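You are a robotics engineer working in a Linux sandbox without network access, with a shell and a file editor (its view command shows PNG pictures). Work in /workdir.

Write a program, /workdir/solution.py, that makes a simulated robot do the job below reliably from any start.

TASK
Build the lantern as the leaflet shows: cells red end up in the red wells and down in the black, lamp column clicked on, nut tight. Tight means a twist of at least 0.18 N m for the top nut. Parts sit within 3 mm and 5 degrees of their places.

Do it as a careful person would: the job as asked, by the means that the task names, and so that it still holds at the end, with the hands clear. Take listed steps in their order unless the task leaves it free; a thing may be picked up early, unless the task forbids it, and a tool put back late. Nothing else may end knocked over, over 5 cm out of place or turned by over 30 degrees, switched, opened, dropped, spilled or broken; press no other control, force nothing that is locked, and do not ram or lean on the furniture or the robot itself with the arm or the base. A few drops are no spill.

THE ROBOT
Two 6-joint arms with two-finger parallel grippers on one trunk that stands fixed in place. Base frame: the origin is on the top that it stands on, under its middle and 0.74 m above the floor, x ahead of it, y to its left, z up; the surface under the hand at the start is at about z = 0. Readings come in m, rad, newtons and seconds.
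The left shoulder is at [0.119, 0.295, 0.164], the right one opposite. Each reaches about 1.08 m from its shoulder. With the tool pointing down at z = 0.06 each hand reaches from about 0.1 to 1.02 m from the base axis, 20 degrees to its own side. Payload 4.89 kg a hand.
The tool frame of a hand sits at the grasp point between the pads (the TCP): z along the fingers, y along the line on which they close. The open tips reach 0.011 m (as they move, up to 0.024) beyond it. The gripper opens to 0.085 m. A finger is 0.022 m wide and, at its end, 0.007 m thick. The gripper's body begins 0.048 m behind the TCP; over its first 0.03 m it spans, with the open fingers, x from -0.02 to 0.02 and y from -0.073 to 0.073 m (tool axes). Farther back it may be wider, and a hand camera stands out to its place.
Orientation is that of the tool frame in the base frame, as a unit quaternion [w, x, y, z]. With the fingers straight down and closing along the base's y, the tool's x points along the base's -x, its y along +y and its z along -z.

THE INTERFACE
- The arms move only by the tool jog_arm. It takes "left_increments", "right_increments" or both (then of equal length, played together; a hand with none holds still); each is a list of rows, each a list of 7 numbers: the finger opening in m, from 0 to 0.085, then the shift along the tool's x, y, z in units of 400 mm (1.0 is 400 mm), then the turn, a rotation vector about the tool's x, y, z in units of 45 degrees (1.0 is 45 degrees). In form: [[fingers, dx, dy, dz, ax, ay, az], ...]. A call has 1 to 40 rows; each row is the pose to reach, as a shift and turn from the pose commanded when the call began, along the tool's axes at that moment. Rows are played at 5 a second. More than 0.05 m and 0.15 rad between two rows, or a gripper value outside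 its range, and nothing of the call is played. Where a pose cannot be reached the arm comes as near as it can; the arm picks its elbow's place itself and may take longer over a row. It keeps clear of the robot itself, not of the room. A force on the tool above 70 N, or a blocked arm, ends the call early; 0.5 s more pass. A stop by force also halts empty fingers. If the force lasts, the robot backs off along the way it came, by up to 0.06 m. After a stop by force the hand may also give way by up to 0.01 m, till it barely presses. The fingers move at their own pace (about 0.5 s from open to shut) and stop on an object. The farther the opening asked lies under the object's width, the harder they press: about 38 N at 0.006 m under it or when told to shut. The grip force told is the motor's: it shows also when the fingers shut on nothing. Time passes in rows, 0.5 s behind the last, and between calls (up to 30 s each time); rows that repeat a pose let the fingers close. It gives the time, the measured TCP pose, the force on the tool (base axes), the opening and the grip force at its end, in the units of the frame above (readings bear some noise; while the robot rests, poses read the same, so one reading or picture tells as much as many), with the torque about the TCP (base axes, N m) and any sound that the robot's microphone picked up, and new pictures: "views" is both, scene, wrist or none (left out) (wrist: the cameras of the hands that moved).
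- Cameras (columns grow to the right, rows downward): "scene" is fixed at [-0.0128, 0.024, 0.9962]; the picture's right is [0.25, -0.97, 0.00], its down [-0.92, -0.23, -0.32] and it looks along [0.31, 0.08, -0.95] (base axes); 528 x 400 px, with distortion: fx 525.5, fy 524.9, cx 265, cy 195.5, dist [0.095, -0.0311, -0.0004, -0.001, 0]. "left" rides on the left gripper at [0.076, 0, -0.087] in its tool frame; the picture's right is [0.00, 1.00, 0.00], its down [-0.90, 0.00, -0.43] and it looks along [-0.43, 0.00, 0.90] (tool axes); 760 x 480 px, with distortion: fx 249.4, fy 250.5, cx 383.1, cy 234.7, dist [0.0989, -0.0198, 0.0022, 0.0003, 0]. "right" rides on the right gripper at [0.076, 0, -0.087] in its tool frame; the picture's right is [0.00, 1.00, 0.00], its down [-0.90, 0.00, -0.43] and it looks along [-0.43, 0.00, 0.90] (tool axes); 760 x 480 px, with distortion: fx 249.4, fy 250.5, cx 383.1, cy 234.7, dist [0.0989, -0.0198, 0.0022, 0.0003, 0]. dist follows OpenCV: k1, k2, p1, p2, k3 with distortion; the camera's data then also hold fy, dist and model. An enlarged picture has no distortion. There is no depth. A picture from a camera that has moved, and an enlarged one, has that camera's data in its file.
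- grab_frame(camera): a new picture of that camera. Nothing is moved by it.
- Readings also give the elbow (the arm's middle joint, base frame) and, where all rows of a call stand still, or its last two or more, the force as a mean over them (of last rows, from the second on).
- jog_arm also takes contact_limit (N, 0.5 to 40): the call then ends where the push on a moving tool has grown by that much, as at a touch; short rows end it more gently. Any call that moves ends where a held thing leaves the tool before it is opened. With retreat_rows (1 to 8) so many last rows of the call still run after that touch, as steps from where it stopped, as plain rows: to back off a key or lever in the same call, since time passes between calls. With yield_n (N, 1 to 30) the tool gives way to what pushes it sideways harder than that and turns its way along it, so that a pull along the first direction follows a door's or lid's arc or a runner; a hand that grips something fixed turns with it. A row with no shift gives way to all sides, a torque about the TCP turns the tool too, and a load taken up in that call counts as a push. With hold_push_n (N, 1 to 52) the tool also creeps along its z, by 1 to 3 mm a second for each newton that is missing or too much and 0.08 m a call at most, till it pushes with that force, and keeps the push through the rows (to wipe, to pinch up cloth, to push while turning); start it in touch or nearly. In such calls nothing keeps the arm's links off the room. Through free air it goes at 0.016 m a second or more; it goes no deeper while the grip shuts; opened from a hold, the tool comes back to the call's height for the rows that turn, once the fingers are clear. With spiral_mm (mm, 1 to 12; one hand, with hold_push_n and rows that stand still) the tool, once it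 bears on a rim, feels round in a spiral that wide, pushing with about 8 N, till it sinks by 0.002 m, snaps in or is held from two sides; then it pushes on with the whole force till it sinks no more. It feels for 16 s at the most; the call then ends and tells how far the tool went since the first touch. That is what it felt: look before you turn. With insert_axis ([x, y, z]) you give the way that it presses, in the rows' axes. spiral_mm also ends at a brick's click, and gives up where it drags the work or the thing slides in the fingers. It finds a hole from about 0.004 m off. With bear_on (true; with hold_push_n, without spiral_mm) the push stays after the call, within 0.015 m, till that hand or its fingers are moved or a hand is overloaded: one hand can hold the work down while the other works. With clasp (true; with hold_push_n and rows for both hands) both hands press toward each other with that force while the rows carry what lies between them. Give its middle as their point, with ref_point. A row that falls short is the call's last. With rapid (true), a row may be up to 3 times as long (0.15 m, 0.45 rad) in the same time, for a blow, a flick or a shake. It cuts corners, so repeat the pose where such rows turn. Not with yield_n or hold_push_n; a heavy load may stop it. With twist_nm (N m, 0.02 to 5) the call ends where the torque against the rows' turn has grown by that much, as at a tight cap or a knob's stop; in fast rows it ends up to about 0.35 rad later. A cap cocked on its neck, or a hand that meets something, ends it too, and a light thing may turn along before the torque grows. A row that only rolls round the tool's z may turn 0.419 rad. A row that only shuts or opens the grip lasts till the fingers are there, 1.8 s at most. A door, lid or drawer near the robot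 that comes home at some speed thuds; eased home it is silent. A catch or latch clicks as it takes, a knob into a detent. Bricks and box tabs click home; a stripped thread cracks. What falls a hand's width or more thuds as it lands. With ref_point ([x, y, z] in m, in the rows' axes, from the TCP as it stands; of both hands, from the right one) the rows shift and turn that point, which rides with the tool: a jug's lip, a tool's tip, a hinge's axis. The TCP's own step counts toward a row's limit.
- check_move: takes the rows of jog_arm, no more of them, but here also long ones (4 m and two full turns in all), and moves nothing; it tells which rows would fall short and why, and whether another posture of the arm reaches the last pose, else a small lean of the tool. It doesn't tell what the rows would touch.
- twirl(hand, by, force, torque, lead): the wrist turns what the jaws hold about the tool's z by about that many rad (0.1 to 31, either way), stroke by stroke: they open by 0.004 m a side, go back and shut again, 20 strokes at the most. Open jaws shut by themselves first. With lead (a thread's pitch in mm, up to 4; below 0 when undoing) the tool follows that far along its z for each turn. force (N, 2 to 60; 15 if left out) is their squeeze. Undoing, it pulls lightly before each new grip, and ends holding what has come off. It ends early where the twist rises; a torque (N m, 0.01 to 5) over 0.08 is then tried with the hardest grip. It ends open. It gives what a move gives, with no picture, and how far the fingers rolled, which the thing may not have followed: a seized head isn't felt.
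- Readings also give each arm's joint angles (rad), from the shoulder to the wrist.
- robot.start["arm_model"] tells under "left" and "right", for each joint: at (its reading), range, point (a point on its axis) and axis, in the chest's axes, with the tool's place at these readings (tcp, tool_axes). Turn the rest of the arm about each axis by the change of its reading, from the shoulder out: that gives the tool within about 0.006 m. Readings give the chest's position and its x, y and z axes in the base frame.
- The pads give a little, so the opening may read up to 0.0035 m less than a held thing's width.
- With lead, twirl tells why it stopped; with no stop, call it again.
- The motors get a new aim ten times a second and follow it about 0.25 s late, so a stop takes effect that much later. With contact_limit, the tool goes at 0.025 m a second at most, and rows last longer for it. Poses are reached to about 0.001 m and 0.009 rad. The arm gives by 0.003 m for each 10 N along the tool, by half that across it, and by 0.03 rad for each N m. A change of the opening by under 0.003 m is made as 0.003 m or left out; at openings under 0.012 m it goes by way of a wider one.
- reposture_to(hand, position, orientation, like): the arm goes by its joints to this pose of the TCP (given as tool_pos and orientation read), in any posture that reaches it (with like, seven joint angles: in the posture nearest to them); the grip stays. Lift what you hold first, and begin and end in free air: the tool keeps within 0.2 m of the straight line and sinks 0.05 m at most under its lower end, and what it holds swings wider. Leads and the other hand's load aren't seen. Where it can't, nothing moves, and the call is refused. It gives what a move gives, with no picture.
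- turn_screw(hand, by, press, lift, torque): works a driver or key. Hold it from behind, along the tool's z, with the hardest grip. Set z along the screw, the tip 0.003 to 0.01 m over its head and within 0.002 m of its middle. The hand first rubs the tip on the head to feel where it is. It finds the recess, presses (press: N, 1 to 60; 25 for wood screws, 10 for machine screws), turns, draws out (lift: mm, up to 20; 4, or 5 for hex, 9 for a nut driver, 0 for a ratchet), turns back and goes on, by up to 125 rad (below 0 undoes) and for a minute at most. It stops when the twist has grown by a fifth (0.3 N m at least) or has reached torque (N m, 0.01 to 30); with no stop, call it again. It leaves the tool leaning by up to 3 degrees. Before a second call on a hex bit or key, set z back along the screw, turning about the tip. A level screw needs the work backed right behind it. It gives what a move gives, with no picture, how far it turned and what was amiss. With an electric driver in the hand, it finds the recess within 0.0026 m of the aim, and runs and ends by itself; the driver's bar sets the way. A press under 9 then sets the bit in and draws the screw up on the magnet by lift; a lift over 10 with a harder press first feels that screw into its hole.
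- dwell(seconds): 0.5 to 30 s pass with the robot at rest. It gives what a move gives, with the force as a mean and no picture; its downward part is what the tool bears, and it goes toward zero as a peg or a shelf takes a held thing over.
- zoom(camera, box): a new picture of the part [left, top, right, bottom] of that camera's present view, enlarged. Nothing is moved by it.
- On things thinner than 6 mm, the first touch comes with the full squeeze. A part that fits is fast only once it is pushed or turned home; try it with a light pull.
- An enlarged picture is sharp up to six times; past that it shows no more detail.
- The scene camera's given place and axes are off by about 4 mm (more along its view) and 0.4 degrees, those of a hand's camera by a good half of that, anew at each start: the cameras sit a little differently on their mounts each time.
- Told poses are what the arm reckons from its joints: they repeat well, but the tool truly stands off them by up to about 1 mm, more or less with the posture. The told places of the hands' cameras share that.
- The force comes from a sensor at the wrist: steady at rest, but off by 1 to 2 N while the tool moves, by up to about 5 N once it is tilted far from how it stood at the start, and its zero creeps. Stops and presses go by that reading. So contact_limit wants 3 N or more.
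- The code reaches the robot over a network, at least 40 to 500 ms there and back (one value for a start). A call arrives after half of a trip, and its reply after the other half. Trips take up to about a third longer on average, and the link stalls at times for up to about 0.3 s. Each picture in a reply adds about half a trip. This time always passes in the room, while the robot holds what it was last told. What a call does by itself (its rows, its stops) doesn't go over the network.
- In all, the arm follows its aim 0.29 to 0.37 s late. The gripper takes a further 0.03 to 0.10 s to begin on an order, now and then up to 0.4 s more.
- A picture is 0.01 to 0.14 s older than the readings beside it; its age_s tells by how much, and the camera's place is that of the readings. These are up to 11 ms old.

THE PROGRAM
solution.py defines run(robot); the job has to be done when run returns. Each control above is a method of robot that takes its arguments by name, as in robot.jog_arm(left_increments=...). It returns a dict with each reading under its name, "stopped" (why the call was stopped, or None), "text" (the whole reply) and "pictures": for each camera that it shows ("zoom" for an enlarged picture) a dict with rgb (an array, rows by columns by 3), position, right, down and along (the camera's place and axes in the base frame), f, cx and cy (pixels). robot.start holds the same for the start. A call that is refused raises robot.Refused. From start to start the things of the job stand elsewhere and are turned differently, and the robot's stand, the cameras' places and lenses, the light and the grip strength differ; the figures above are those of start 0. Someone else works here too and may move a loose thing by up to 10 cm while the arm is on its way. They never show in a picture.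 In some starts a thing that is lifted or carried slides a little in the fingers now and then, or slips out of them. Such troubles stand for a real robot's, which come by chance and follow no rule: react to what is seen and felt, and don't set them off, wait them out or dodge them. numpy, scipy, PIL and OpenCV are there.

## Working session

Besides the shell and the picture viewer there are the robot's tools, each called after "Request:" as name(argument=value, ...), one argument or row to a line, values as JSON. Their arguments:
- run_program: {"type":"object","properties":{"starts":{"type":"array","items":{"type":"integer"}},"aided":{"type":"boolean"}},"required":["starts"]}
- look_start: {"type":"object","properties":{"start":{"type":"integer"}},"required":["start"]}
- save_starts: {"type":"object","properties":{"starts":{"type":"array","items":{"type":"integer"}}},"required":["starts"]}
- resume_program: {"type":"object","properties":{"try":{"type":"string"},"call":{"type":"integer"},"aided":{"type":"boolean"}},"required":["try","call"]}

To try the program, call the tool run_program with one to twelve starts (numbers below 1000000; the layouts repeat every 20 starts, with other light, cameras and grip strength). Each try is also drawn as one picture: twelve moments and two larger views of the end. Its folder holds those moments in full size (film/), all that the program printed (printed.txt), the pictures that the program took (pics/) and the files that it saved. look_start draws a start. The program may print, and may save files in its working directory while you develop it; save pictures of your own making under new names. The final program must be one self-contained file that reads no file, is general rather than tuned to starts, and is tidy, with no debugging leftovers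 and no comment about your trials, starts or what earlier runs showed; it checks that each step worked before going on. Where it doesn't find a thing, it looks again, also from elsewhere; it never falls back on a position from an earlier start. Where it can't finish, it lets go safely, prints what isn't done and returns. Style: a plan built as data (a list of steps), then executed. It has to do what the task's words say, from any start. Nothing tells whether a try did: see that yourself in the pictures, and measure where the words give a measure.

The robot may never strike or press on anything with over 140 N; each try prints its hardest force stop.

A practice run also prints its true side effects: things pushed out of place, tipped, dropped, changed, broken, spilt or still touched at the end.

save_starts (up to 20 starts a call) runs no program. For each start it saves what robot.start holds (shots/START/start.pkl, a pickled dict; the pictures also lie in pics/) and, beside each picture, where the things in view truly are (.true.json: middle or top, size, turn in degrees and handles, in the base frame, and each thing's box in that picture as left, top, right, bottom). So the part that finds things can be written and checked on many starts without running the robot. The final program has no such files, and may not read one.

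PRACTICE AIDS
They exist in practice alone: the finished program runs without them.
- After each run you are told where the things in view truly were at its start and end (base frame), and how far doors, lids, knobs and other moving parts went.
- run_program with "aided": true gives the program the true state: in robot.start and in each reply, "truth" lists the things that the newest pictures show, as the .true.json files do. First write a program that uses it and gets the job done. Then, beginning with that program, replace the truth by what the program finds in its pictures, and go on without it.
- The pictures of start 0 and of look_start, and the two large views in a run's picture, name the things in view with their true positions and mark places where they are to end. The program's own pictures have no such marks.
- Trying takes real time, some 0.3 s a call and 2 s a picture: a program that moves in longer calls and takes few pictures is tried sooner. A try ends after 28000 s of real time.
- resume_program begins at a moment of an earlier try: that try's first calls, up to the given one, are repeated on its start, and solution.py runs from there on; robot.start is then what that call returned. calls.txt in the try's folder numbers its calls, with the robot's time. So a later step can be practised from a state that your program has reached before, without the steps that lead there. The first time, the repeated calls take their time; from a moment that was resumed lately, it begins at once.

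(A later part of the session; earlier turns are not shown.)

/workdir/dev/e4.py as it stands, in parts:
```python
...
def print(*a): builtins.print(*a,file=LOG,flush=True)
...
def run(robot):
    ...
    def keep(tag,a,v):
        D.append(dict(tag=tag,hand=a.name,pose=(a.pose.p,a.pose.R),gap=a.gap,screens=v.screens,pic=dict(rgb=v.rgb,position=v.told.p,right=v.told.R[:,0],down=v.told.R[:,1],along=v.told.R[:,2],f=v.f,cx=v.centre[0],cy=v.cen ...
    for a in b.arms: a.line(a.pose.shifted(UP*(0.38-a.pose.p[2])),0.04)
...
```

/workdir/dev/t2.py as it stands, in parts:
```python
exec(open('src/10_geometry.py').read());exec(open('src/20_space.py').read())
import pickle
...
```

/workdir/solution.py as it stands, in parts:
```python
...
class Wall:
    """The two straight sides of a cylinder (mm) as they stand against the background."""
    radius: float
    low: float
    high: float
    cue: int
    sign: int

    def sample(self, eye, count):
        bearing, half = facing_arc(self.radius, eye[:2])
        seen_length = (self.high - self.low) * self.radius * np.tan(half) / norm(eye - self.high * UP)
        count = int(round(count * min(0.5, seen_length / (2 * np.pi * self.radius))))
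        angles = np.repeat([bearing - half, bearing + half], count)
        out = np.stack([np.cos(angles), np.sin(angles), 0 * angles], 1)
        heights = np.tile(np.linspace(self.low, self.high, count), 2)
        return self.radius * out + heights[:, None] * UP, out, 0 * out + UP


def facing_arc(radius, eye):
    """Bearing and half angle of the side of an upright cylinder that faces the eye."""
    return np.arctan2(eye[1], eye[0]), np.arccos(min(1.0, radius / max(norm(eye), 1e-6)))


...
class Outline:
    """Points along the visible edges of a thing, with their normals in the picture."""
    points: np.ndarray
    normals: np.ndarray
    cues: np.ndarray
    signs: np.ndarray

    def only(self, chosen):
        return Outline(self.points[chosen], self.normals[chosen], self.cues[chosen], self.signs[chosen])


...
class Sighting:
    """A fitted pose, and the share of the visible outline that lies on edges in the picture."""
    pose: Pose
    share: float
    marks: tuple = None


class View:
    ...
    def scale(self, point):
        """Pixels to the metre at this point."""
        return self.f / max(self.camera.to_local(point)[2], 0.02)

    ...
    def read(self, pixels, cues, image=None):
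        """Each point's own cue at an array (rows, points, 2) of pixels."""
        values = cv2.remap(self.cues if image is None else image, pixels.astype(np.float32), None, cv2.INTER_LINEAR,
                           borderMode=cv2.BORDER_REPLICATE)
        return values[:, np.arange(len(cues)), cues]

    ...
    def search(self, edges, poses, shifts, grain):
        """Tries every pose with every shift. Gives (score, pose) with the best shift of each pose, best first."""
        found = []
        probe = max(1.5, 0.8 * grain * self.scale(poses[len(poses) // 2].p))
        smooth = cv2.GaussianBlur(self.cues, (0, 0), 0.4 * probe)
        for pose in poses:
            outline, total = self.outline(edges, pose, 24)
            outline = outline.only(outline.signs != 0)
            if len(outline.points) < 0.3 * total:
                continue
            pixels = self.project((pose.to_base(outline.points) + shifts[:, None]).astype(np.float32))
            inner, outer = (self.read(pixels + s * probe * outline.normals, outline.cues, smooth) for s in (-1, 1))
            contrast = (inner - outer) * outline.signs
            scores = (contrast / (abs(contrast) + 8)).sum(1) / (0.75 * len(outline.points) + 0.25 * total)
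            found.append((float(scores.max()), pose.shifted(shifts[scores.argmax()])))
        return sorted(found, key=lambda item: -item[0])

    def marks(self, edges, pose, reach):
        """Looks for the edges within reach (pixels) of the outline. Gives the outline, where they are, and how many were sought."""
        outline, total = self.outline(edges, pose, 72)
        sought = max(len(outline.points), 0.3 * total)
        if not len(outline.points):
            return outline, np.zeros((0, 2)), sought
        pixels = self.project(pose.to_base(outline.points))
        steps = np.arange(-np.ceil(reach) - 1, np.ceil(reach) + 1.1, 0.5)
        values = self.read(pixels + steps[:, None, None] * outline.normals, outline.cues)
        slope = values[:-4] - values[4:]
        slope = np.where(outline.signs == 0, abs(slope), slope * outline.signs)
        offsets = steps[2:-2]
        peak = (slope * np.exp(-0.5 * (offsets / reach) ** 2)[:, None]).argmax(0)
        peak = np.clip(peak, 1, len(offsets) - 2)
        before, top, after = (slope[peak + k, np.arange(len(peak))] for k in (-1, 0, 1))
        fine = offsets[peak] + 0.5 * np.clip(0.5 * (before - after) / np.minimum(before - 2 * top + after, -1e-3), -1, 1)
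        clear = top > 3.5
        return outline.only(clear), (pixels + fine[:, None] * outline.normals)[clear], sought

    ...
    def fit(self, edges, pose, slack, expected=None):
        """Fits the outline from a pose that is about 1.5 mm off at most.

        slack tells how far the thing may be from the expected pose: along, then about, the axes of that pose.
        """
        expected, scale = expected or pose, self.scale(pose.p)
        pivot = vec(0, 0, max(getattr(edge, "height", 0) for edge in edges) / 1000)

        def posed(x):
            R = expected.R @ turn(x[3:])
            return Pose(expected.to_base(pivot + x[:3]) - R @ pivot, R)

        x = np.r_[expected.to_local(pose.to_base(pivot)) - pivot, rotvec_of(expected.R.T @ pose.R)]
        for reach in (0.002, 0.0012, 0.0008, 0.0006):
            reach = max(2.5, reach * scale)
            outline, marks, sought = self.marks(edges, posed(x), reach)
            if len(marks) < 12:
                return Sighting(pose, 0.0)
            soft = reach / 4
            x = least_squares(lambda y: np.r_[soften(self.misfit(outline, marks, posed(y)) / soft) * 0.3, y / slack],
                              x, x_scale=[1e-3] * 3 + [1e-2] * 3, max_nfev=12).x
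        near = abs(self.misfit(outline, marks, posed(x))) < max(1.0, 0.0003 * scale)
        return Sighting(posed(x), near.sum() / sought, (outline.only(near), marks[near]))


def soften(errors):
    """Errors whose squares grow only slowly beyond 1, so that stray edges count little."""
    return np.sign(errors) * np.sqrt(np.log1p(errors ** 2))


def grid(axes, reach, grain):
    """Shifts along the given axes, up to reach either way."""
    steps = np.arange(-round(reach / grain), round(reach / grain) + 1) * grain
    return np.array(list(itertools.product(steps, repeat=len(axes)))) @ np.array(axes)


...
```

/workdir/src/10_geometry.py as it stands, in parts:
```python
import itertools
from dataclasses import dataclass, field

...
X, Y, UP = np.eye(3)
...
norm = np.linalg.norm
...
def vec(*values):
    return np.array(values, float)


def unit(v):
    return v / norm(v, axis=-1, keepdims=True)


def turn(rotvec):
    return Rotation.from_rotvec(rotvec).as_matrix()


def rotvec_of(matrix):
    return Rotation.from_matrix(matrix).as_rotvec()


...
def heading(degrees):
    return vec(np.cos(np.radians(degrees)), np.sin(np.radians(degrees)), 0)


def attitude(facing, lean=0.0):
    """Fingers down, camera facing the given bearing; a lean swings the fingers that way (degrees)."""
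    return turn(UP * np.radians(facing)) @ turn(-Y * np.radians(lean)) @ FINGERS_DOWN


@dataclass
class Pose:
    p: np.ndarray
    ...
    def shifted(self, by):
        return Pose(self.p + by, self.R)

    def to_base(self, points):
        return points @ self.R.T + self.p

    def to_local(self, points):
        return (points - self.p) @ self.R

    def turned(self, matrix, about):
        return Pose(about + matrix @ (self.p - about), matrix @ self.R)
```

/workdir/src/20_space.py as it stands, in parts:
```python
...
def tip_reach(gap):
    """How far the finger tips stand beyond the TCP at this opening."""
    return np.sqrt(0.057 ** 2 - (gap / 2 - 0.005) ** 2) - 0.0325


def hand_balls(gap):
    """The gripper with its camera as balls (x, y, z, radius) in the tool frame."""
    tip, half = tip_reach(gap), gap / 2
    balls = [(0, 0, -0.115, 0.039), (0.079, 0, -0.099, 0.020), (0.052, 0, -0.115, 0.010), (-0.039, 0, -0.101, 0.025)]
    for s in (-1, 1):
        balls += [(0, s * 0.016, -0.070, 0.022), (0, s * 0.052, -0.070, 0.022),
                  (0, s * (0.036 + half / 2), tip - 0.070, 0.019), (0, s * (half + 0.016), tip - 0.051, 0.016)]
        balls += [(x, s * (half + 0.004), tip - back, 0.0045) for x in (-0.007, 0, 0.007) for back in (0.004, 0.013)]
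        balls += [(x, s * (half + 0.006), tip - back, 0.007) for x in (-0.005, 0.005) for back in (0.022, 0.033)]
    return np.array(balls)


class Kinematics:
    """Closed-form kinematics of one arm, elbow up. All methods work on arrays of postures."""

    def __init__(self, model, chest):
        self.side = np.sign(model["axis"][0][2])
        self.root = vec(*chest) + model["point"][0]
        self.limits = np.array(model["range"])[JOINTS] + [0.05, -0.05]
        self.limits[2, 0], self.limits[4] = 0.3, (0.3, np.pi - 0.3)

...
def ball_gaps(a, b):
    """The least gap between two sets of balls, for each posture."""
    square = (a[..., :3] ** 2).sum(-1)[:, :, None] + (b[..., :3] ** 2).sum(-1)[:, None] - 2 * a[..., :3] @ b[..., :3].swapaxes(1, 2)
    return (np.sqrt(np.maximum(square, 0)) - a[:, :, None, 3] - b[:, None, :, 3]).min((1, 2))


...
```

```bash
cd /workdir && cp -r src src_v0 && python3 - <<'E'
import re
p='src/10_geometry.py';s=open(p).read()
s=s.replace("from dataclasses import dataclass, field","from dataclasses import dataclass, replace")
s=s.replace('''    def turned(self, matrix, about):
        return Pose(about + matrix @ (self.p - about), matrix @ self.R)
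''','''    def turned(self, matrix, about):
        return Pose(about + matrix @ (self.p - about), matrix @ self.R)

    def inverse(self):
        return Pose(-self.p @ self.R, self.R.T)

    def __matmul__(self, other):
        return Pose(self.to_base(other.p), self.R @ other.R)

    @property
    def axis(self):
        return self.R[:, 2]


def upright(x, y, z, yaw=0.0):
    return Pose(vec(x, y, z), turn(UP * yaw))
''')
open(p,'w').write(s)

p='src/20_space.py';s=open(p).read()
a=s.index("def hand_balls");b=s.index("class Kinematics")
s=s[:a]+'''def finger_balls(gap):
    """The fingers' ends as balls (x, y, z, radius) in the tool frame."""
    tip, half = tip_reach(gap), gap / 2
    balls = []
    for s in (-1, 1):
        balls += [(x, s * (half + 0.004), tip - back, 0.004) for x in (-0.007, 0, 0.007) for back in (0.004, 0.013)]
        balls += [(x, s * (half + 0.006), tip - back, 0.007) for x in (-0.005, 0.005) for back in (0.022, 0.033)]
    return np.array(balls)


def palm_balls(gap):
    """The rest of the gripper, with its camera."""
    tip, half = tip_reach(gap), gap / 2
    balls = [(0, 0, -0.115, 0.039), (0.079, 0, -0.099, 0.020), (0.052, 0, -0.115, 0.010), (-0.039, 0, -0.101, 0.025)]
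    for s in (-1, 1):
        balls += [(0, s * 0.016, -0.070, 0.022), (0, s * 0.052, -0.070, 0.022),
                  (0, s * (0.036 + half / 2), tip - 0.070, 0.019), (0, s * (half + 0.016), tip - 0.051, 0.016)]
    return np.array(balls)


def placed(balls, pose):
    return np.c_[pose.to_base(balls[:, :3]), balls[:, 3]]


'''+s[b:]
a=s.index("@dataclass\nclass Room")
s=s[:a]+'''KNOWN_ROUND, CLUTTER_HEIGHT = 0.15, 0.125


@dataclass
class Room:
    """What the arms keep clear of: upright cylinders (x, y, radius, height), balls, the leaflet's faces and the top.

    Away from the things that are known, the top is taken to be cluttered.
    """
    posts: np.ndarray
    balls: np.ndarray
    faces: np.ndarray

    def gaps(self, balls):
        centres, radii = balls[..., :3], balls[..., 3]
        free, nearest = centres[..., 2], np.inf
        for x, y, radius, height in self.posts:
            aside, above = np.hypot(centres[..., 0] - x, centres[..., 1] - y) - radius, centres[..., 2] - height
            free = np.minimum(free, np.hypot(np.maximum(aside, 0), np.maximum(above, 0)) + np.minimum(np.maximum(aside, above), 0))
            nearest = np.minimum(nearest, aside)
        free = np.minimum(free, np.where(nearest > KNOWN_ROUND, centres[..., 2] - CLUTTER_HEIGHT, np.inf))
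        if len(self.faces):
            free = np.minimum(free, (centres @ self.faces[:, :3].T - self.faces[:, 3]).max(-1))
        return np.minimum((free - radii).min(1), ball_gaps(balls, self.balls[None]))


'''
open(p,'w').write(s)
E
cat > src/30_vision.py <<'E'
# ---------------------------------------------------------------- seeing: outlines of round parts fitted to pictures

RED, WHITE, LIGHT = range(3)
CUES = np.array([[1, -1, 0], [0, 0, 1], [0, 1, 0]], np.float32)


@dataclass(frozen=True)
class Ring:
    """A circular edge (mm) on a face that looks up (way 1) or down (-1).

    sign: the cue is higher inside (1), outside (-1) or on either side (0).
    arc: "all", "near" or "far" of a ring on that face, a cylinder's "end" against the background, or a "seam" round its wall.
    """
    radius: float
    height: float
    cue: int
    sign: int
    arc: str = "all"
    way: int = 1
    centre: tuple = (0, 0)

    def moved(self, way, by):
        return replace(self, height=way * self.height + by, way=way * self.way)

    def sample(self, eye, count):
        bearing, half = facing_arc(self.radius, eye[:2] - self.centre)
        face_shows = (eye[2] - self.height) * self.way > 0
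        on_wall = self.arc in ("end", "seam")
        arc = self.arc if not on_wall else "far" if self.arc == "end" and face_shows else "near"
        middle, span = {"all": (bearing, np.pi), "near": (bearing, half), "far": (bearing + np.pi, np.pi - half)}[arc]
        count = int(round(count * span / np.pi)) if on_wall or face_shows else 0
        angles = middle + span * (2 * (np.arange(count) + 0.5) / max(count, 1) - 1)
        out = np.stack([np.cos(angles), np.sin(angles), 0 * angles], 1)
        return vec(*self.centre, self.height) + self.radius * out, 0 * out + self.way * UP if on_wall else out, np.cross(UP, out)


@dataclass(frozen=True)
class Wall:
    """The two straight sides of a cylinder (mm) as they stand against the background."""
    radius: float
    low: float
    high: float
    cue: int
    sign: int

    def moved(self, way, by):
        low, high = sorted((way * self.low + by, way * self.high + by))
        return replace(self, low=low, high=high)

    def sample(self, eye, count):
        bearing, half = facing_arc(self.radius, eye[:2])
        seen_length = (self.high - self.low) * self.radius * np.tan(half) / norm(eye - self.high * UP)
        count = int(round(count * min(0.5, seen_length / (2 * np.pi * self.radius))))
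        angles = np.repeat([bearing - half, bearing + half], count)
        out = np.stack([np.cos(angles), np.sin(angles), 0 * angles], 1)
        heights = np.tile(np.linspace(self.low, self.high, count), 2)
        return self.radius * out + heights[:, None] * UP, out, 0 * out + UP


@dataclass(frozen=True)
class Border:
    """A straight edge (mm) of a flat face; out points away from the face."""
    start: tuple
    end: tuple
    out: tuple
    cue: int
    sign: int

    def sample(self, eye, count):
        points = np.linspace(self.start, self.end, count)
        return points, 0 * points + self.out, 0 * points + unit(points[-1] - points[0])


def facing_arc(radius, eye):
    """Bearing and half angle of the side of an upright cylinder that faces the eye."""
    return np.arctan2(eye[1], eye[0]), np.arccos(min(1.0, radius / max(norm(eye), 1e-6)))


@dataclass
class Outline:
    """Points along the visible edges of a thing, with their normals in the picture."""
    points: np.ndarray
    normals: np.ndarray
    cues: np.ndarray
    signs: np.ndarray

    def only(self, chosen):
        return Outline(self.points[chosen], self.normals[chosen], self.cues[chosen], self.signs[chosen])


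@dataclass
class Sighting:
    """A fitted pose, and the share of the visible outline that lies on edges in the picture."""
    pose: Pose
    share: float


class View:
    """An enlarged picture with its camera. Balls (screens) and other things (solids) may hide what is sought."""

    def __init__(self, picture, mount, level, screens):
        u, _, v = np.linalg.svd(np.stack([picture["right"], picture["down"], picture["along"]], 1))
        self.told = Pose(vec(*picture["position"]) - level * UP, u @ v)
        self.camera = self.mounted(mount)
        self.f, self.centre = picture["f"], vec(picture["cx"], picture["cy"])
        self.size = vec(*picture["rgb"].shape[1::-1])
        self.cues = cv2.GaussianBlur(picture["rgb"].astype(np.float32) @ CUES.T, (0, 0), 1.0)
        self.screens, self.solids = screens, []

    def mounted(self, mount):
        return self.told @ Pose(mount[:3], turn(mount[3:]))

    def project(self, points, camera=None):
        local = (camera or self.camera).to_local(points)
        return local[..., :2] / np.maximum(local[..., 2:], 1e-3) * self.f + self.centre

    def scale(self, point):
        """Pixels to the metre at this point."""
        return self.f / max(self.camera.to_local(point)[2], 0.02)

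    def shows(self, points):
        pixels, rays = self.project(points), points - self.camera.p
        shown = ((pixels > 3) & (pixels < self.size - 4)).all(-1)
        offsets = self.screens[:, :3] - self.camera.p
        foot = unit(rays) @ offsets.T
        along = np.clip(foot, 0, norm(rays, axis=1)[:, None])
        shown &= ((offsets ** 2).sum(1) - 2 * along * foot + along ** 2 > self.screens[:, 3] ** 2).all(1)
        for solid in self.solids:
            shown &= ~solid.hides(self.camera.p, rays)
        return shown

    def read(self, pixels, cues, image):
        """Each point's own cue at an array (rows, points, 2) of pixels."""
        values = cv2.remap(image, pixels.astype(np.float32), None, cv2.INTER_LINEAR, borderMode=cv2.BORDER_REPLICATE)
        return values[:, np.arange(len(cues)), cues]

    def outline(self, edges, pose, count):
        """The part of the outline that is in view, and the number of points of the whole."""
        eye = pose.to_local(self.camera.p) * 1000
        samples = [edge.sample(eye, count) for edge in edges]
        points, out, along = (np.concatenate(column) / 1000 for column in zip(*samples))
        counts = [len(sample[0]) for sample in samples]
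        pixels = self.project(pose.to_base(points))
        tangent = self.project(pose.to_base(points + 0.1 * along)) - pixels
        normals = unit(tangent[:, ::-1] * [1, -1] + 1e-9)
        normals *= np.sign(((self.project(pose.to_base(points + 0.1 * out)) - pixels) * normals).sum(1))[:, None]
        whole = Outline(points, normals, np.repeat([e.cue for e in edges], counts), np.repeat([e.sign for e in edges], counts))
        return whole.only(self.shows(pose.to_base(points))), max(len(points), 1)

    def search(self, edges, poses, shifts, grain):
        """Tries every pose with every shift. Gives (score, pose) with the best shift of each pose, best first."""
        found = []
        probe = max(1.5, 0.8 * grain * np.median([self.scale(pose.p) for pose in poses]))
        smooth = cv2.GaussianBlur(self.cues, (0, 0), 0.4 * probe)
        for pose in poses:
            outline, total = self.outline(edges, pose, 24)
            outline = outline.only(outline.signs != 0)
            if len(outline.points) < 0.25 * total:
                continue
            pixels = self.project((pose.to_base(outline.points) + shifts[:, None]).astype(np.float32))
            inner, outer = (self.read(pixels + s * probe * outline.normals, outline.cues, smooth) for s in (-1, 1))
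            contrast = (inner - outer) * outline.signs
            scores = (contrast / (abs(contrast) + 8)).sum(1) / (0.75 * len(outline.points) + 0.25 * total)
            found.append((float(scores.max()), pose.shifted(shifts[scores.argmax()])))
        return sorted(found, key=lambda item: -item[0])

    def marks(self, edges, pose, reach):
        """Looks for the edges within reach (pixels) of the outline. Gives the outline, where they are, and how many were sought."""
        outline, total = self.outline(edges, pose, 72)
        sought = max(len(outline.points), 0.3 * total)
        if not len(outline.points):
            return outline, np.zeros((0, 2)), sought
        pixels = self.project(pose.to_base(outline.points))
        steps = np.arange(-np.ceil(reach) - 1, np.ceil(reach) + 1.1, 0.5)
        values = self.read(pixels + steps[:, None, None] * outline.normals, outline.cues, self.cues)
        slope = values[:-4] - values[4:]
        slope = np.where(outline.signs == 0, abs(slope), slope * outline.signs)
        offsets = steps[2:-2]
        peak = np.clip((slope * np.exp(-0.5 * (offsets / reach) ** 2)[:, None]).argmax(0), 1, len(offsets) - 2)
        before, top, after = (slope[peak + k, np.arange(len(peak))] for k in (-1, 0, 1))
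        fine = offsets[peak] + 0.5 * np.clip(0.5 * (before - after) / np.minimum(before - 2 * top + after, -1e-3), -1, 1)
        clear = top > 3.5
        return outline.only(clear), (pixels + fine[:, None] * outline.normals)[clear], sought

    def misfit(self, outline, marks, pose, camera=None):
        return ((self.project(pose.to_base(outline.points), camera) - marks) * outline.normals).sum(1)

    def fit(self, edges, pose, slack):
        """Fits the outline from a pose that is about 1.5 mm off at most.

        slack tells how far the thing may be from that pose: along, then about, its axes.
        """
        scale = self.scale(pose.p)
        pivot = vec(0, 0, max(getattr(edge, "height", 0) for edge in edges) / 1000)

        def posed(x):
            R = pose.R @ turn(x[3:])
            return Pose(pose.to_base(pivot + x[:3]) - R @ pivot, R)

        x = np.zeros(6)
        for reach in (0.002, 0.0012, 0.0008, 0.0006):
            reach = max(2.5, reach * scale)
            outline, marks, sought = self.marks(edges, posed(x), reach)
            if len(marks) < 12:
                return Sighting(pose, 0.0)
            x = least_squares(lambda y: np.r_[0.3 * soften(self.misfit(outline, marks, posed(y)) * 4 / reach), y / slack],
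                              x, x_scale=[1e-3] * 3 + [1e-2] * 3, max_nfev=12).x
        near = abs(self.misfit(outline, marks, posed(x))) < max(1.0, 0.0003 * scale)
        return Sighting(posed(x), near.sum() / sought)


def soften(errors):
    """Errors whose squares grow only slowly beyond 1, so that stray edges count little."""
    return np.sign(errors) * np.sqrt(np.log1p(errors ** 2))


def grid(axes, reach, grain):
    """Shifts along the given axes, up to reach either way."""
    steps = np.arange(-round(reach / grain), round(reach / grain) + 1) * grain
    return np.array(list(itertools.product(steps, repeat=len(axes)))) @ np.array(axes)


def scan(view, edges, rests, most):
    """The likeliest poses of a thing anywhere in a picture, as (score, pose). rests are the poses it may have at the origin."""
    grain = max(0.0015, 1.5 / view.scale(view.camera.p * [1, 1, 0]))
    middles = grid([X, Y], 0.8, 27 * grain) + 0.35 * X
    middles = middles[(middles[:, 0] > -0.1) & (middles[:, 0] < 0.8)]
    pixels = view.project(middles + 0.02 * UP)
    middles = middles[((pixels > -30) & (pixels < view.size + 30)).all(1)]
    best = []
    for score, pose in view.search(edges, [rest.shifted(p) for p in middles for rest in rests], grid([X, Y], 13 * grain, grain), grain):
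        if len(best) < most and all(norm(pose.p - other.p) > 0.015 for _, other in best):
            best.append((score, pose))
    return best


def fit_mount(views, poses):
    """Finds how a camera truly sits on its hand from several views of the red rims, each with its own rough pose of them.

    Gives the mount's shift and turn, the height at which this arm sees the top, the base's pose and the mean misfit (pixels).
    """
    yaw = np.angle(sum((pose.R[0, 0] + 1j * pose.R[1, 0]) ** 2 for pose in poses)) / 2
    middle = np.mean([pose.p for pose in poses], 0)
    scales = vec(*[0.003] * 3, *[0.007] * 3, 0.01, 0.01, 0.002, 0.1, 1.0)

    def base(x):
        return upright(*(middle[:2] + x[6:8]), x[8], yaw + x[9])

    def misfits(x):
        return np.concatenate([view.misfit(outline, marks, base(x), view.mounted(x[:6])) + x[10]
                               for view, (outline, marks, _) in zip(views, found)])

    found = [view.marks(RED_RIMS, pose, 3) for view, pose in zip(views, poses)]
    x = np.zeros(11)
    for softness in (8, 2, 0.5):
        x = least_squares(lambda y: np.r_[soften(misfits(y) / softness), 2 * y / scales / max(softness, 1)], x, x_scale=scales).x
    return x[:6], x[8], base(x).shifted(-x[8] * UP), float(np.median(abs(misfits(x))))


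E
cat > src/35_parts.py <<'E'
# ---------------------------------------------------------------- the parts (shapes in mm, places in m)

TRAY_FLOOR = 0.006
ROD_TOP = 0.181
WELL_CIRCLE, WELL_TOP = 29.1, 36.0
PAD_INSET = 0.006


@dataclass(frozen=True)
class Part:
    """A round part, with its origin in the middle of its foot and z along its axis."""
    name: str
    tiers: tuple            # cylinders (radius, low, high) that cover it
    edges: tuple
    width: float = 0.0      # where it is gripped: how wide,
    grip: float = 0.0       # how high above its foot,
    lean: float = 0.0       # and how far the hand leans to keep clear of the rod (degrees)
    seat: float = 0.0       # height of its foot in the finished lantern
    entry: float = 0.0      # height of its foot as it meets the well or the rod
    push: float = 0.0       # force that seats it (N)

    @property
    def radius(self):
        return max(tier[0] for tier in self.tiers) / 1000

    @property
    def height(self):
        return max(tier[2] for tier in self.tiers) / 1000

    def balls(self, pose):
        balls = []
        for radius, low, high in np.array(self.tiers) / 1000:
            size = min(radius, (high - low) / 2, 0.013)
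            count = int(np.ceil(2 * np.pi * (radius - size) / max(size, 0.008) / 1.2)) or 1
            for z in np.linspace(low + size, high - size, int(np.ceil((high - low) / size)) - 1):
                balls += [(*((radius - size) * heading(360 * k / count) + z * UP), size) for k in range(count)]
        return placed(np.array(balls), pose)

    def posts(self, pose):
        """Upright cylinders (x, y, radius, height) that cover it."""
        if pose.axis[2] > 0.98:
            return [(*pose.p[:2], radius / 1000, pose.p[2] + high / 1000) for radius, _, high in self.tiers]
        return [(x, y, size, z + size) for x, y, z, size in self.balls(pose)]

    def grasp(self, spin, lean=None, grip=None):
        """The part's pose in the tool frame when it is held, the camera facing the bearing spin of the part's own frame."""
        R = attitude(spin, self.lean if lean is None else lean)
        return Pose((grip or self.grip) * UP - (tip_reach(self.width) - PAD_INSET) * R[:, 2], R).inverse()


@dataclass(eq=False)
class Thing:
    """One of the parts on the bench. Its pose is None while it is not known where it is."""
    part: Part
    pose: Pose = None
    fitted: bool = False

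    def middle(self):
        return self.pose.to_base(self.part.height / 2 * UP)

    def hides(self, eye, rays):
        """Which of the rays from the eye pass through it."""
        eye, rays = self.pose.to_local(eye) * 1000, rays @ self.pose.R * 1000 + 1e-9
        closest = -(rays[:, :2] @ eye[:2]) / (rays[:, :2] ** 2).sum(1)
        hidden = np.zeros(len(rays), bool)
        for radius, low, high in self.part.tiers:
            enter, leave = np.sort(np.clip([(low + 1 - eye[2]) / rays[:, 2], (high - 1 - eye[2]) / rays[:, 2]], 0, 1), 0)
            hidden |= (enter < leave) & (norm(eye[:2] + np.clip(closest, enter, leave)[:, None] * rays[:, :2], axis=1) < radius)
        return hidden


def silhouette(radius, low, high, cue, sign):
    return Ring(radius, high, cue, sign, "end"), Wall(radius, low + 1, high - 1, cue, sign), Ring(radius, low, cue, sign, "end", -1)


def moved(edges, way, by):
    return tuple(edge.moved(way, by) for edge in edges)


RED_RIMS = tuple(Ring(17.1, WELL_TOP, RED, 1, centre=(s * WELL_CIRCLE, 0)) for s in (1, -1))
BASE_ROUND = silhouette(56, 2, 34, RED, -1) + (Ring(49.5, 41, LIGHT, -1), Ring(49.5, 41, RED, 1))
BASE = Part("base", ((56, 0, 34), (51.5, 34, 41), (3, 0, 181)), BASE_ROUND + RED_RIMS)
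CELL = Part("cell", ((13, 0, 50),),
            (Ring(13, 48, RED, 1, "end"), Wall(13, 32, 47, RED, 1), Ring(13, 31, RED, 1, "seam", -1),
             Ring(10.5, 48.5, RED, -1), Ring(10.5, 48.5, WHITE, 1), Wall(13, 2, 29, LIGHT, -1)),
            width=0.026, grip=0.043, lean=25, seat=0.006, entry=0.036, push=12)
TURNED_CELL = replace(CELL, edges=moved(CELL.edges, -1, 50))
COVER = Part("cover", ((56, 0, 34), (33, 34, 40), (16, 34, 52)),
             silhouette(56, 0, 34, RED, -1) + (Ring(56, 34, LIGHT, 1, "near"), Ring(33, 40, LIGHT, 1, "near"), Ring(31, 40, LIGHT, -1, "far"),
                                               Ring(16, 52, LIGHT, 1, "near"), Ring(4.7, 52, LIGHT, -1)),
             width=0.032, grip=0.0475, lean=35, seat=0.034, entry=ROD_TOP - 0.031, push=12)
COLUMN = Part("lamp column", ((11, 0, 40),), (Ring(10.5, 40, WHITE, 1), Ring(3.7, 40, WHITE, -1)),
              width=0.021, grip=0.030, lean=30, seat=0.086, entry=ROD_TOP, push=30)
REFLECTOR = Part("reflector", ((20, 0, 16),), (Ring(20, 16, WHITE, 1), Ring(3.7, 16, WHITE, -1)),
                 width=0.040, grip=0.0155, seat=0.126, entry=ROD_TOP, push=5)
GLOBE = Part("globe", ((29, 0, 75),), (Ring(28.8, 75, WHITE, 1), Ring(26.1, 75, WHITE, -1)),
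             width=0.0575, grip=0.063, seat=0.068, entry=0.142, push=5)
HOOD = Part("hood", ((48, 0, 10), (32, 10, 15), (15, 14, 31)),
            silhouette(48, 6, 8, RED, -1) + (Ring(15, 31, LIGHT, 1, "near"), Ring(4.7, 31, LIGHT, -1)),
            width=0.030, grip=0.025, seat=0.137, entry=ROD_TOP - 0.006, push=8)
NUT = Part("nut", ((15, 0, 15),), silhouette(14.6, 0, 15, RED, 1) + (Ring(14.6, 15, RED, 1, "near"), Ring(4.2, 15, RED, -1)),
           width=0.0295, grip=0.010, seat=0.168, entry=ROD_TOP, push=5)

LEAFLET_SIZE = vec(0.193, 0.420, 0.265)
LEAFLET_SLOPE = 0.51
LEAFLET_EDGES = (Border((0, -205, 2), (0, 205, 2), (-1, 0, 0), WHITE, 1),
                 *(Border((5, s * 210, 10), (180 * LEAFLET_SLOPE, s * 210, 180), (0, s, 0), WHITE, 1) for s in (1, -1)))


def leaflet_faces(pose):
    """The planes (normal, offset) that enclose the leaflet; its pose is that of the middle of its front foot."""
    depth, width, height = LEAFLET_SIZE
    faces = [(unit(vec(-1, 0, LEAFLET_SLOPE)), 0.012), (X, depth + 0.015), (Y, width / 2 + 0.015), (-Y, width / 2 + 0.015), (UP, height + 0.005)]
    return np.array([(*pose.R @ normal, offset + pose.R @ normal @ pose.p) for normal, offset in faces])


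E
cat > /tmp/t.py <<'E'
import glob,pickle,time
for f in sorted(glob.glob('src/[1-3]*.py')): exec(open(f).read())
np.set_printoptions(precision=2,suppress=True,linewidth=200)
for f in sorted(glob.glob('runs/008*/D.pkl')):
    D,T=pickle.load(open(f,'rb'));b=[t for t in T if 'base' in t['name']][0];print(f,b['centre'],b['yaw']+45)
    for h in('left','right'):
        V=[];P=[];t=time.time();o=''
        for d in D:
            if d['tag']!='base' or d['hand']!=h: continue
            v=View(d['pic'],np.zeros(6),0,d['screens'])
            sc,p=v.search(BASE.edges,[upright(b['centre'][0]+.003,b['centre'][1]-.003,0,a) for a in np.radians(np.arange(0,180,5))],grid([X,Y],0.014,0.002),0.002)[0]
            s=v.fit(BASE.edges,p,vec(.005,.005,.005,.005,.005,.1));s2=v.fit(RED_RIMS,s.pose,vec(.005,.005,.005,.002,.002,.1))
            o+=f' {sc:.2f}/{s.share:.2f}/{s2.share:.2f}'
            V.append(v);P.append(s2.pose)
        m,l,p,e=fit_mount(V,P)
        print(' ',h,o,m[:3]*1000,np.degrees(m[3:]),'level %.2f'%(l*1000),p.p*1000,np.degrees(rotvec_of(p.R)[2]).round(2),'%.2f'%e,round(time.time()-t,1))
        o=''
        for v in V:
            v.camera=v.mounted(m)
            s=v.fit(BASE_ROUND,p.shifted(l*UP),vec(.005,.005,.0001,.0002,.0002,.1));o+=f' {(s.pose.p-p.p)[:2]*1000}{s.share:.2f}'
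        print('      round',o)
E
python3 /tmp/t.py
```

```text
runs/008_start0/D.pkl [0.258, 0.071, 0.091] 38.0
  left  0.78/0.91/0.91 0.69/0.98/1.00 0.72/0.90/0.92 0.69/0.86/0.93 0.78/0.93/0.93 [1.99 1.91 2.46] [-0.24  0.26  0.34] level -0.57 [258.42  70.36   0.  ] 38.07 0.19 0.7
      round  [0.02 0.04]0.89 [-0.08  0.02]0.95 [ 0.45 -0.11]0.88 [-0.07  0.02]0.85 [-0.04 -0.01]0.92
  right  0.71/0.89/0.92 0.59/0.88/0.99 0.69/0.91/1.00 0.74/0.94/1.00 0.74/0.91/0.93 [ 1.01  1.05 -0.39] [ 0.23  0.05 -0.05] level -1.45 [258.82  71.84   0.  ] 38.22 0.19 0.6
      round  [0.02 0.01]0.87 [-0.04  0.01]0.81 [ 0.46 -0.37]0.86 [-0.05  0.02]0.89 [-0.04 -0.01]0.90
runs/008_start14/D.pkl [0.317, 0.127, 0.091] -123.0
  left  0.68/0.93/1.00 0.69/0.92/0.88 0.61/0.91/0.92 0.63/0.85/0.89 0.70/0.97/1.00 [ 1.15 -1.24  7.33] [-0.19  0.05  0.04] level -0.47 [316.5  126.67   0.  ] 57.32 0.13 0.6
      round  [ 0.02 -0.01]0.89 [-0.03  0.02]0.96 [0.1  0.02]0.90 [-0.05 -0.02]0.81 [-0.02  0.  ]0.95
  right  0.76/0.94/1.00 0.69/0.85/0.89 0.70/0.94/1.00 0.74/0.94/0.97 [-1.6   0.64 -1.27] [ 0.25 -0.09 -0.2 ] level 0.38 [316.52 127.13   0.  ] 57.35 0.15 0.5
      round  [-0.01 -0.01]0.92 [-0.07 -0.05]0.81 [0.07 0.01]0.91 [-0.01  0.  ]0.92
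runs/008_start18/D.pkl [0.292, -0.028, 0.091] 222.0
  left  0.70/0.94/0.94 0.68/0.98/1.00 0.77/0.92/0.92 0.75/0.85/0.91 0.71/0.96/0.96 [ 2.02 -0.71  2.67] [0.25 0.09 0.05] level -0.67 [292.58 -27.34   0.  ] 42.24 0.19 0.6
      round  [ 0.02 -0.01]0.93 [-0.09  0.04]0.96 [ 0.14 -0.02]0.92 [-0.07  0.01]0.82 [-0.03  0.  ]0.95
  right  0.74/0.91/0.94 0.68/0.88/1.00 0.72/0.93/1.00 0.73/0.92/1.00 0.73/0.96/0.98 [1.29 1.47 1.57] [ 0.21 -0.23 -0.  ] level -0.09 [292.23 -27.84   0.  ] 42.47 0.17 0.6
      round  [-0.05 -0.04]0.88 [ 0.02 -0.12]0.71 [0.03 0.04]0.90 [0.03 0.05]0.88 [-0.03 -0.02]0.92
runs/008_start2/D.pkl [0.263, -0.005, 0.091] -115.0
  left  0.79/0.93/1.00 0.69/0.92/0.90 0.77/0.92/0.96 0.71/0.83/0.92 0.79/0.95/1.00 [ 1.9  -0.1   1.39] [-0.09 -0.22  0.05] level -0.10 [263.04  -4.38   0.  ] 65.11 0.21 0.6
      round  [ 0.02 -0.03]0.88 [ 0.05 -0.01]0.94 [-0.09  0.34]0.87 [-0.05 -0.08]0.77 [ 0.01 -0.02]0.91
  right  0.77/0.95/1.00 0.67/0.87/0.92 0.76/0.93/1.00 0.71/0.90/0.90 0.80/0.94/1.00 [ 1.71  1.88 -0.94] [ 0.31 -0.23 -0.37] level 0.49 [263.22  -4.22   0.  ] 65.48 0.18 0.6
      round  [ 0.01 -0.06]0.88 [ 0.   -0.07]0.79 [0.06 0.  ]0.88 [-0.04  0.03]0.89 [0.   0.01]0.91
runs/008_start9/D.pkl [0.185, -0.069, 0.091] -59.0
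  left  0.81/0.97/1.00 0.71/0.90/0.90 0.82/0.97/1.00 0.74/0.86/0.94 0.81/0.96/1.00 [ 0.98 -1.7   2.65] [ 0.34  0.26 -0.03] level -0.61 [185.   -68.77   0.  ] 121.26 0.16 0.8
      round  [-0.03 -0.01]0.92 [0.08 0.09]0.90 [ 0.01 -0.01]0.94 [ 0.06 -0.09]0.81 [-0.    0.01]0.92
  right  0.81/0.96/1.00 0.72/0.87/0.88 0.75/0.89/0.92 0.71/0.88/0.90 0.77/0.93/1.00 [ 0.85 -0.94  1.98] [-0.09  0.11 -0.  ] level 0.58 [184.11 -69.     0.  ] 120.85 0.16 0.7
      round  [0.01 0.03]0.94 [-0.15 -0.06]0.85 [0.1  0.04]0.90 [ 0.01 -0.05]0.86 [-0.01 -0.  ]0.89
```

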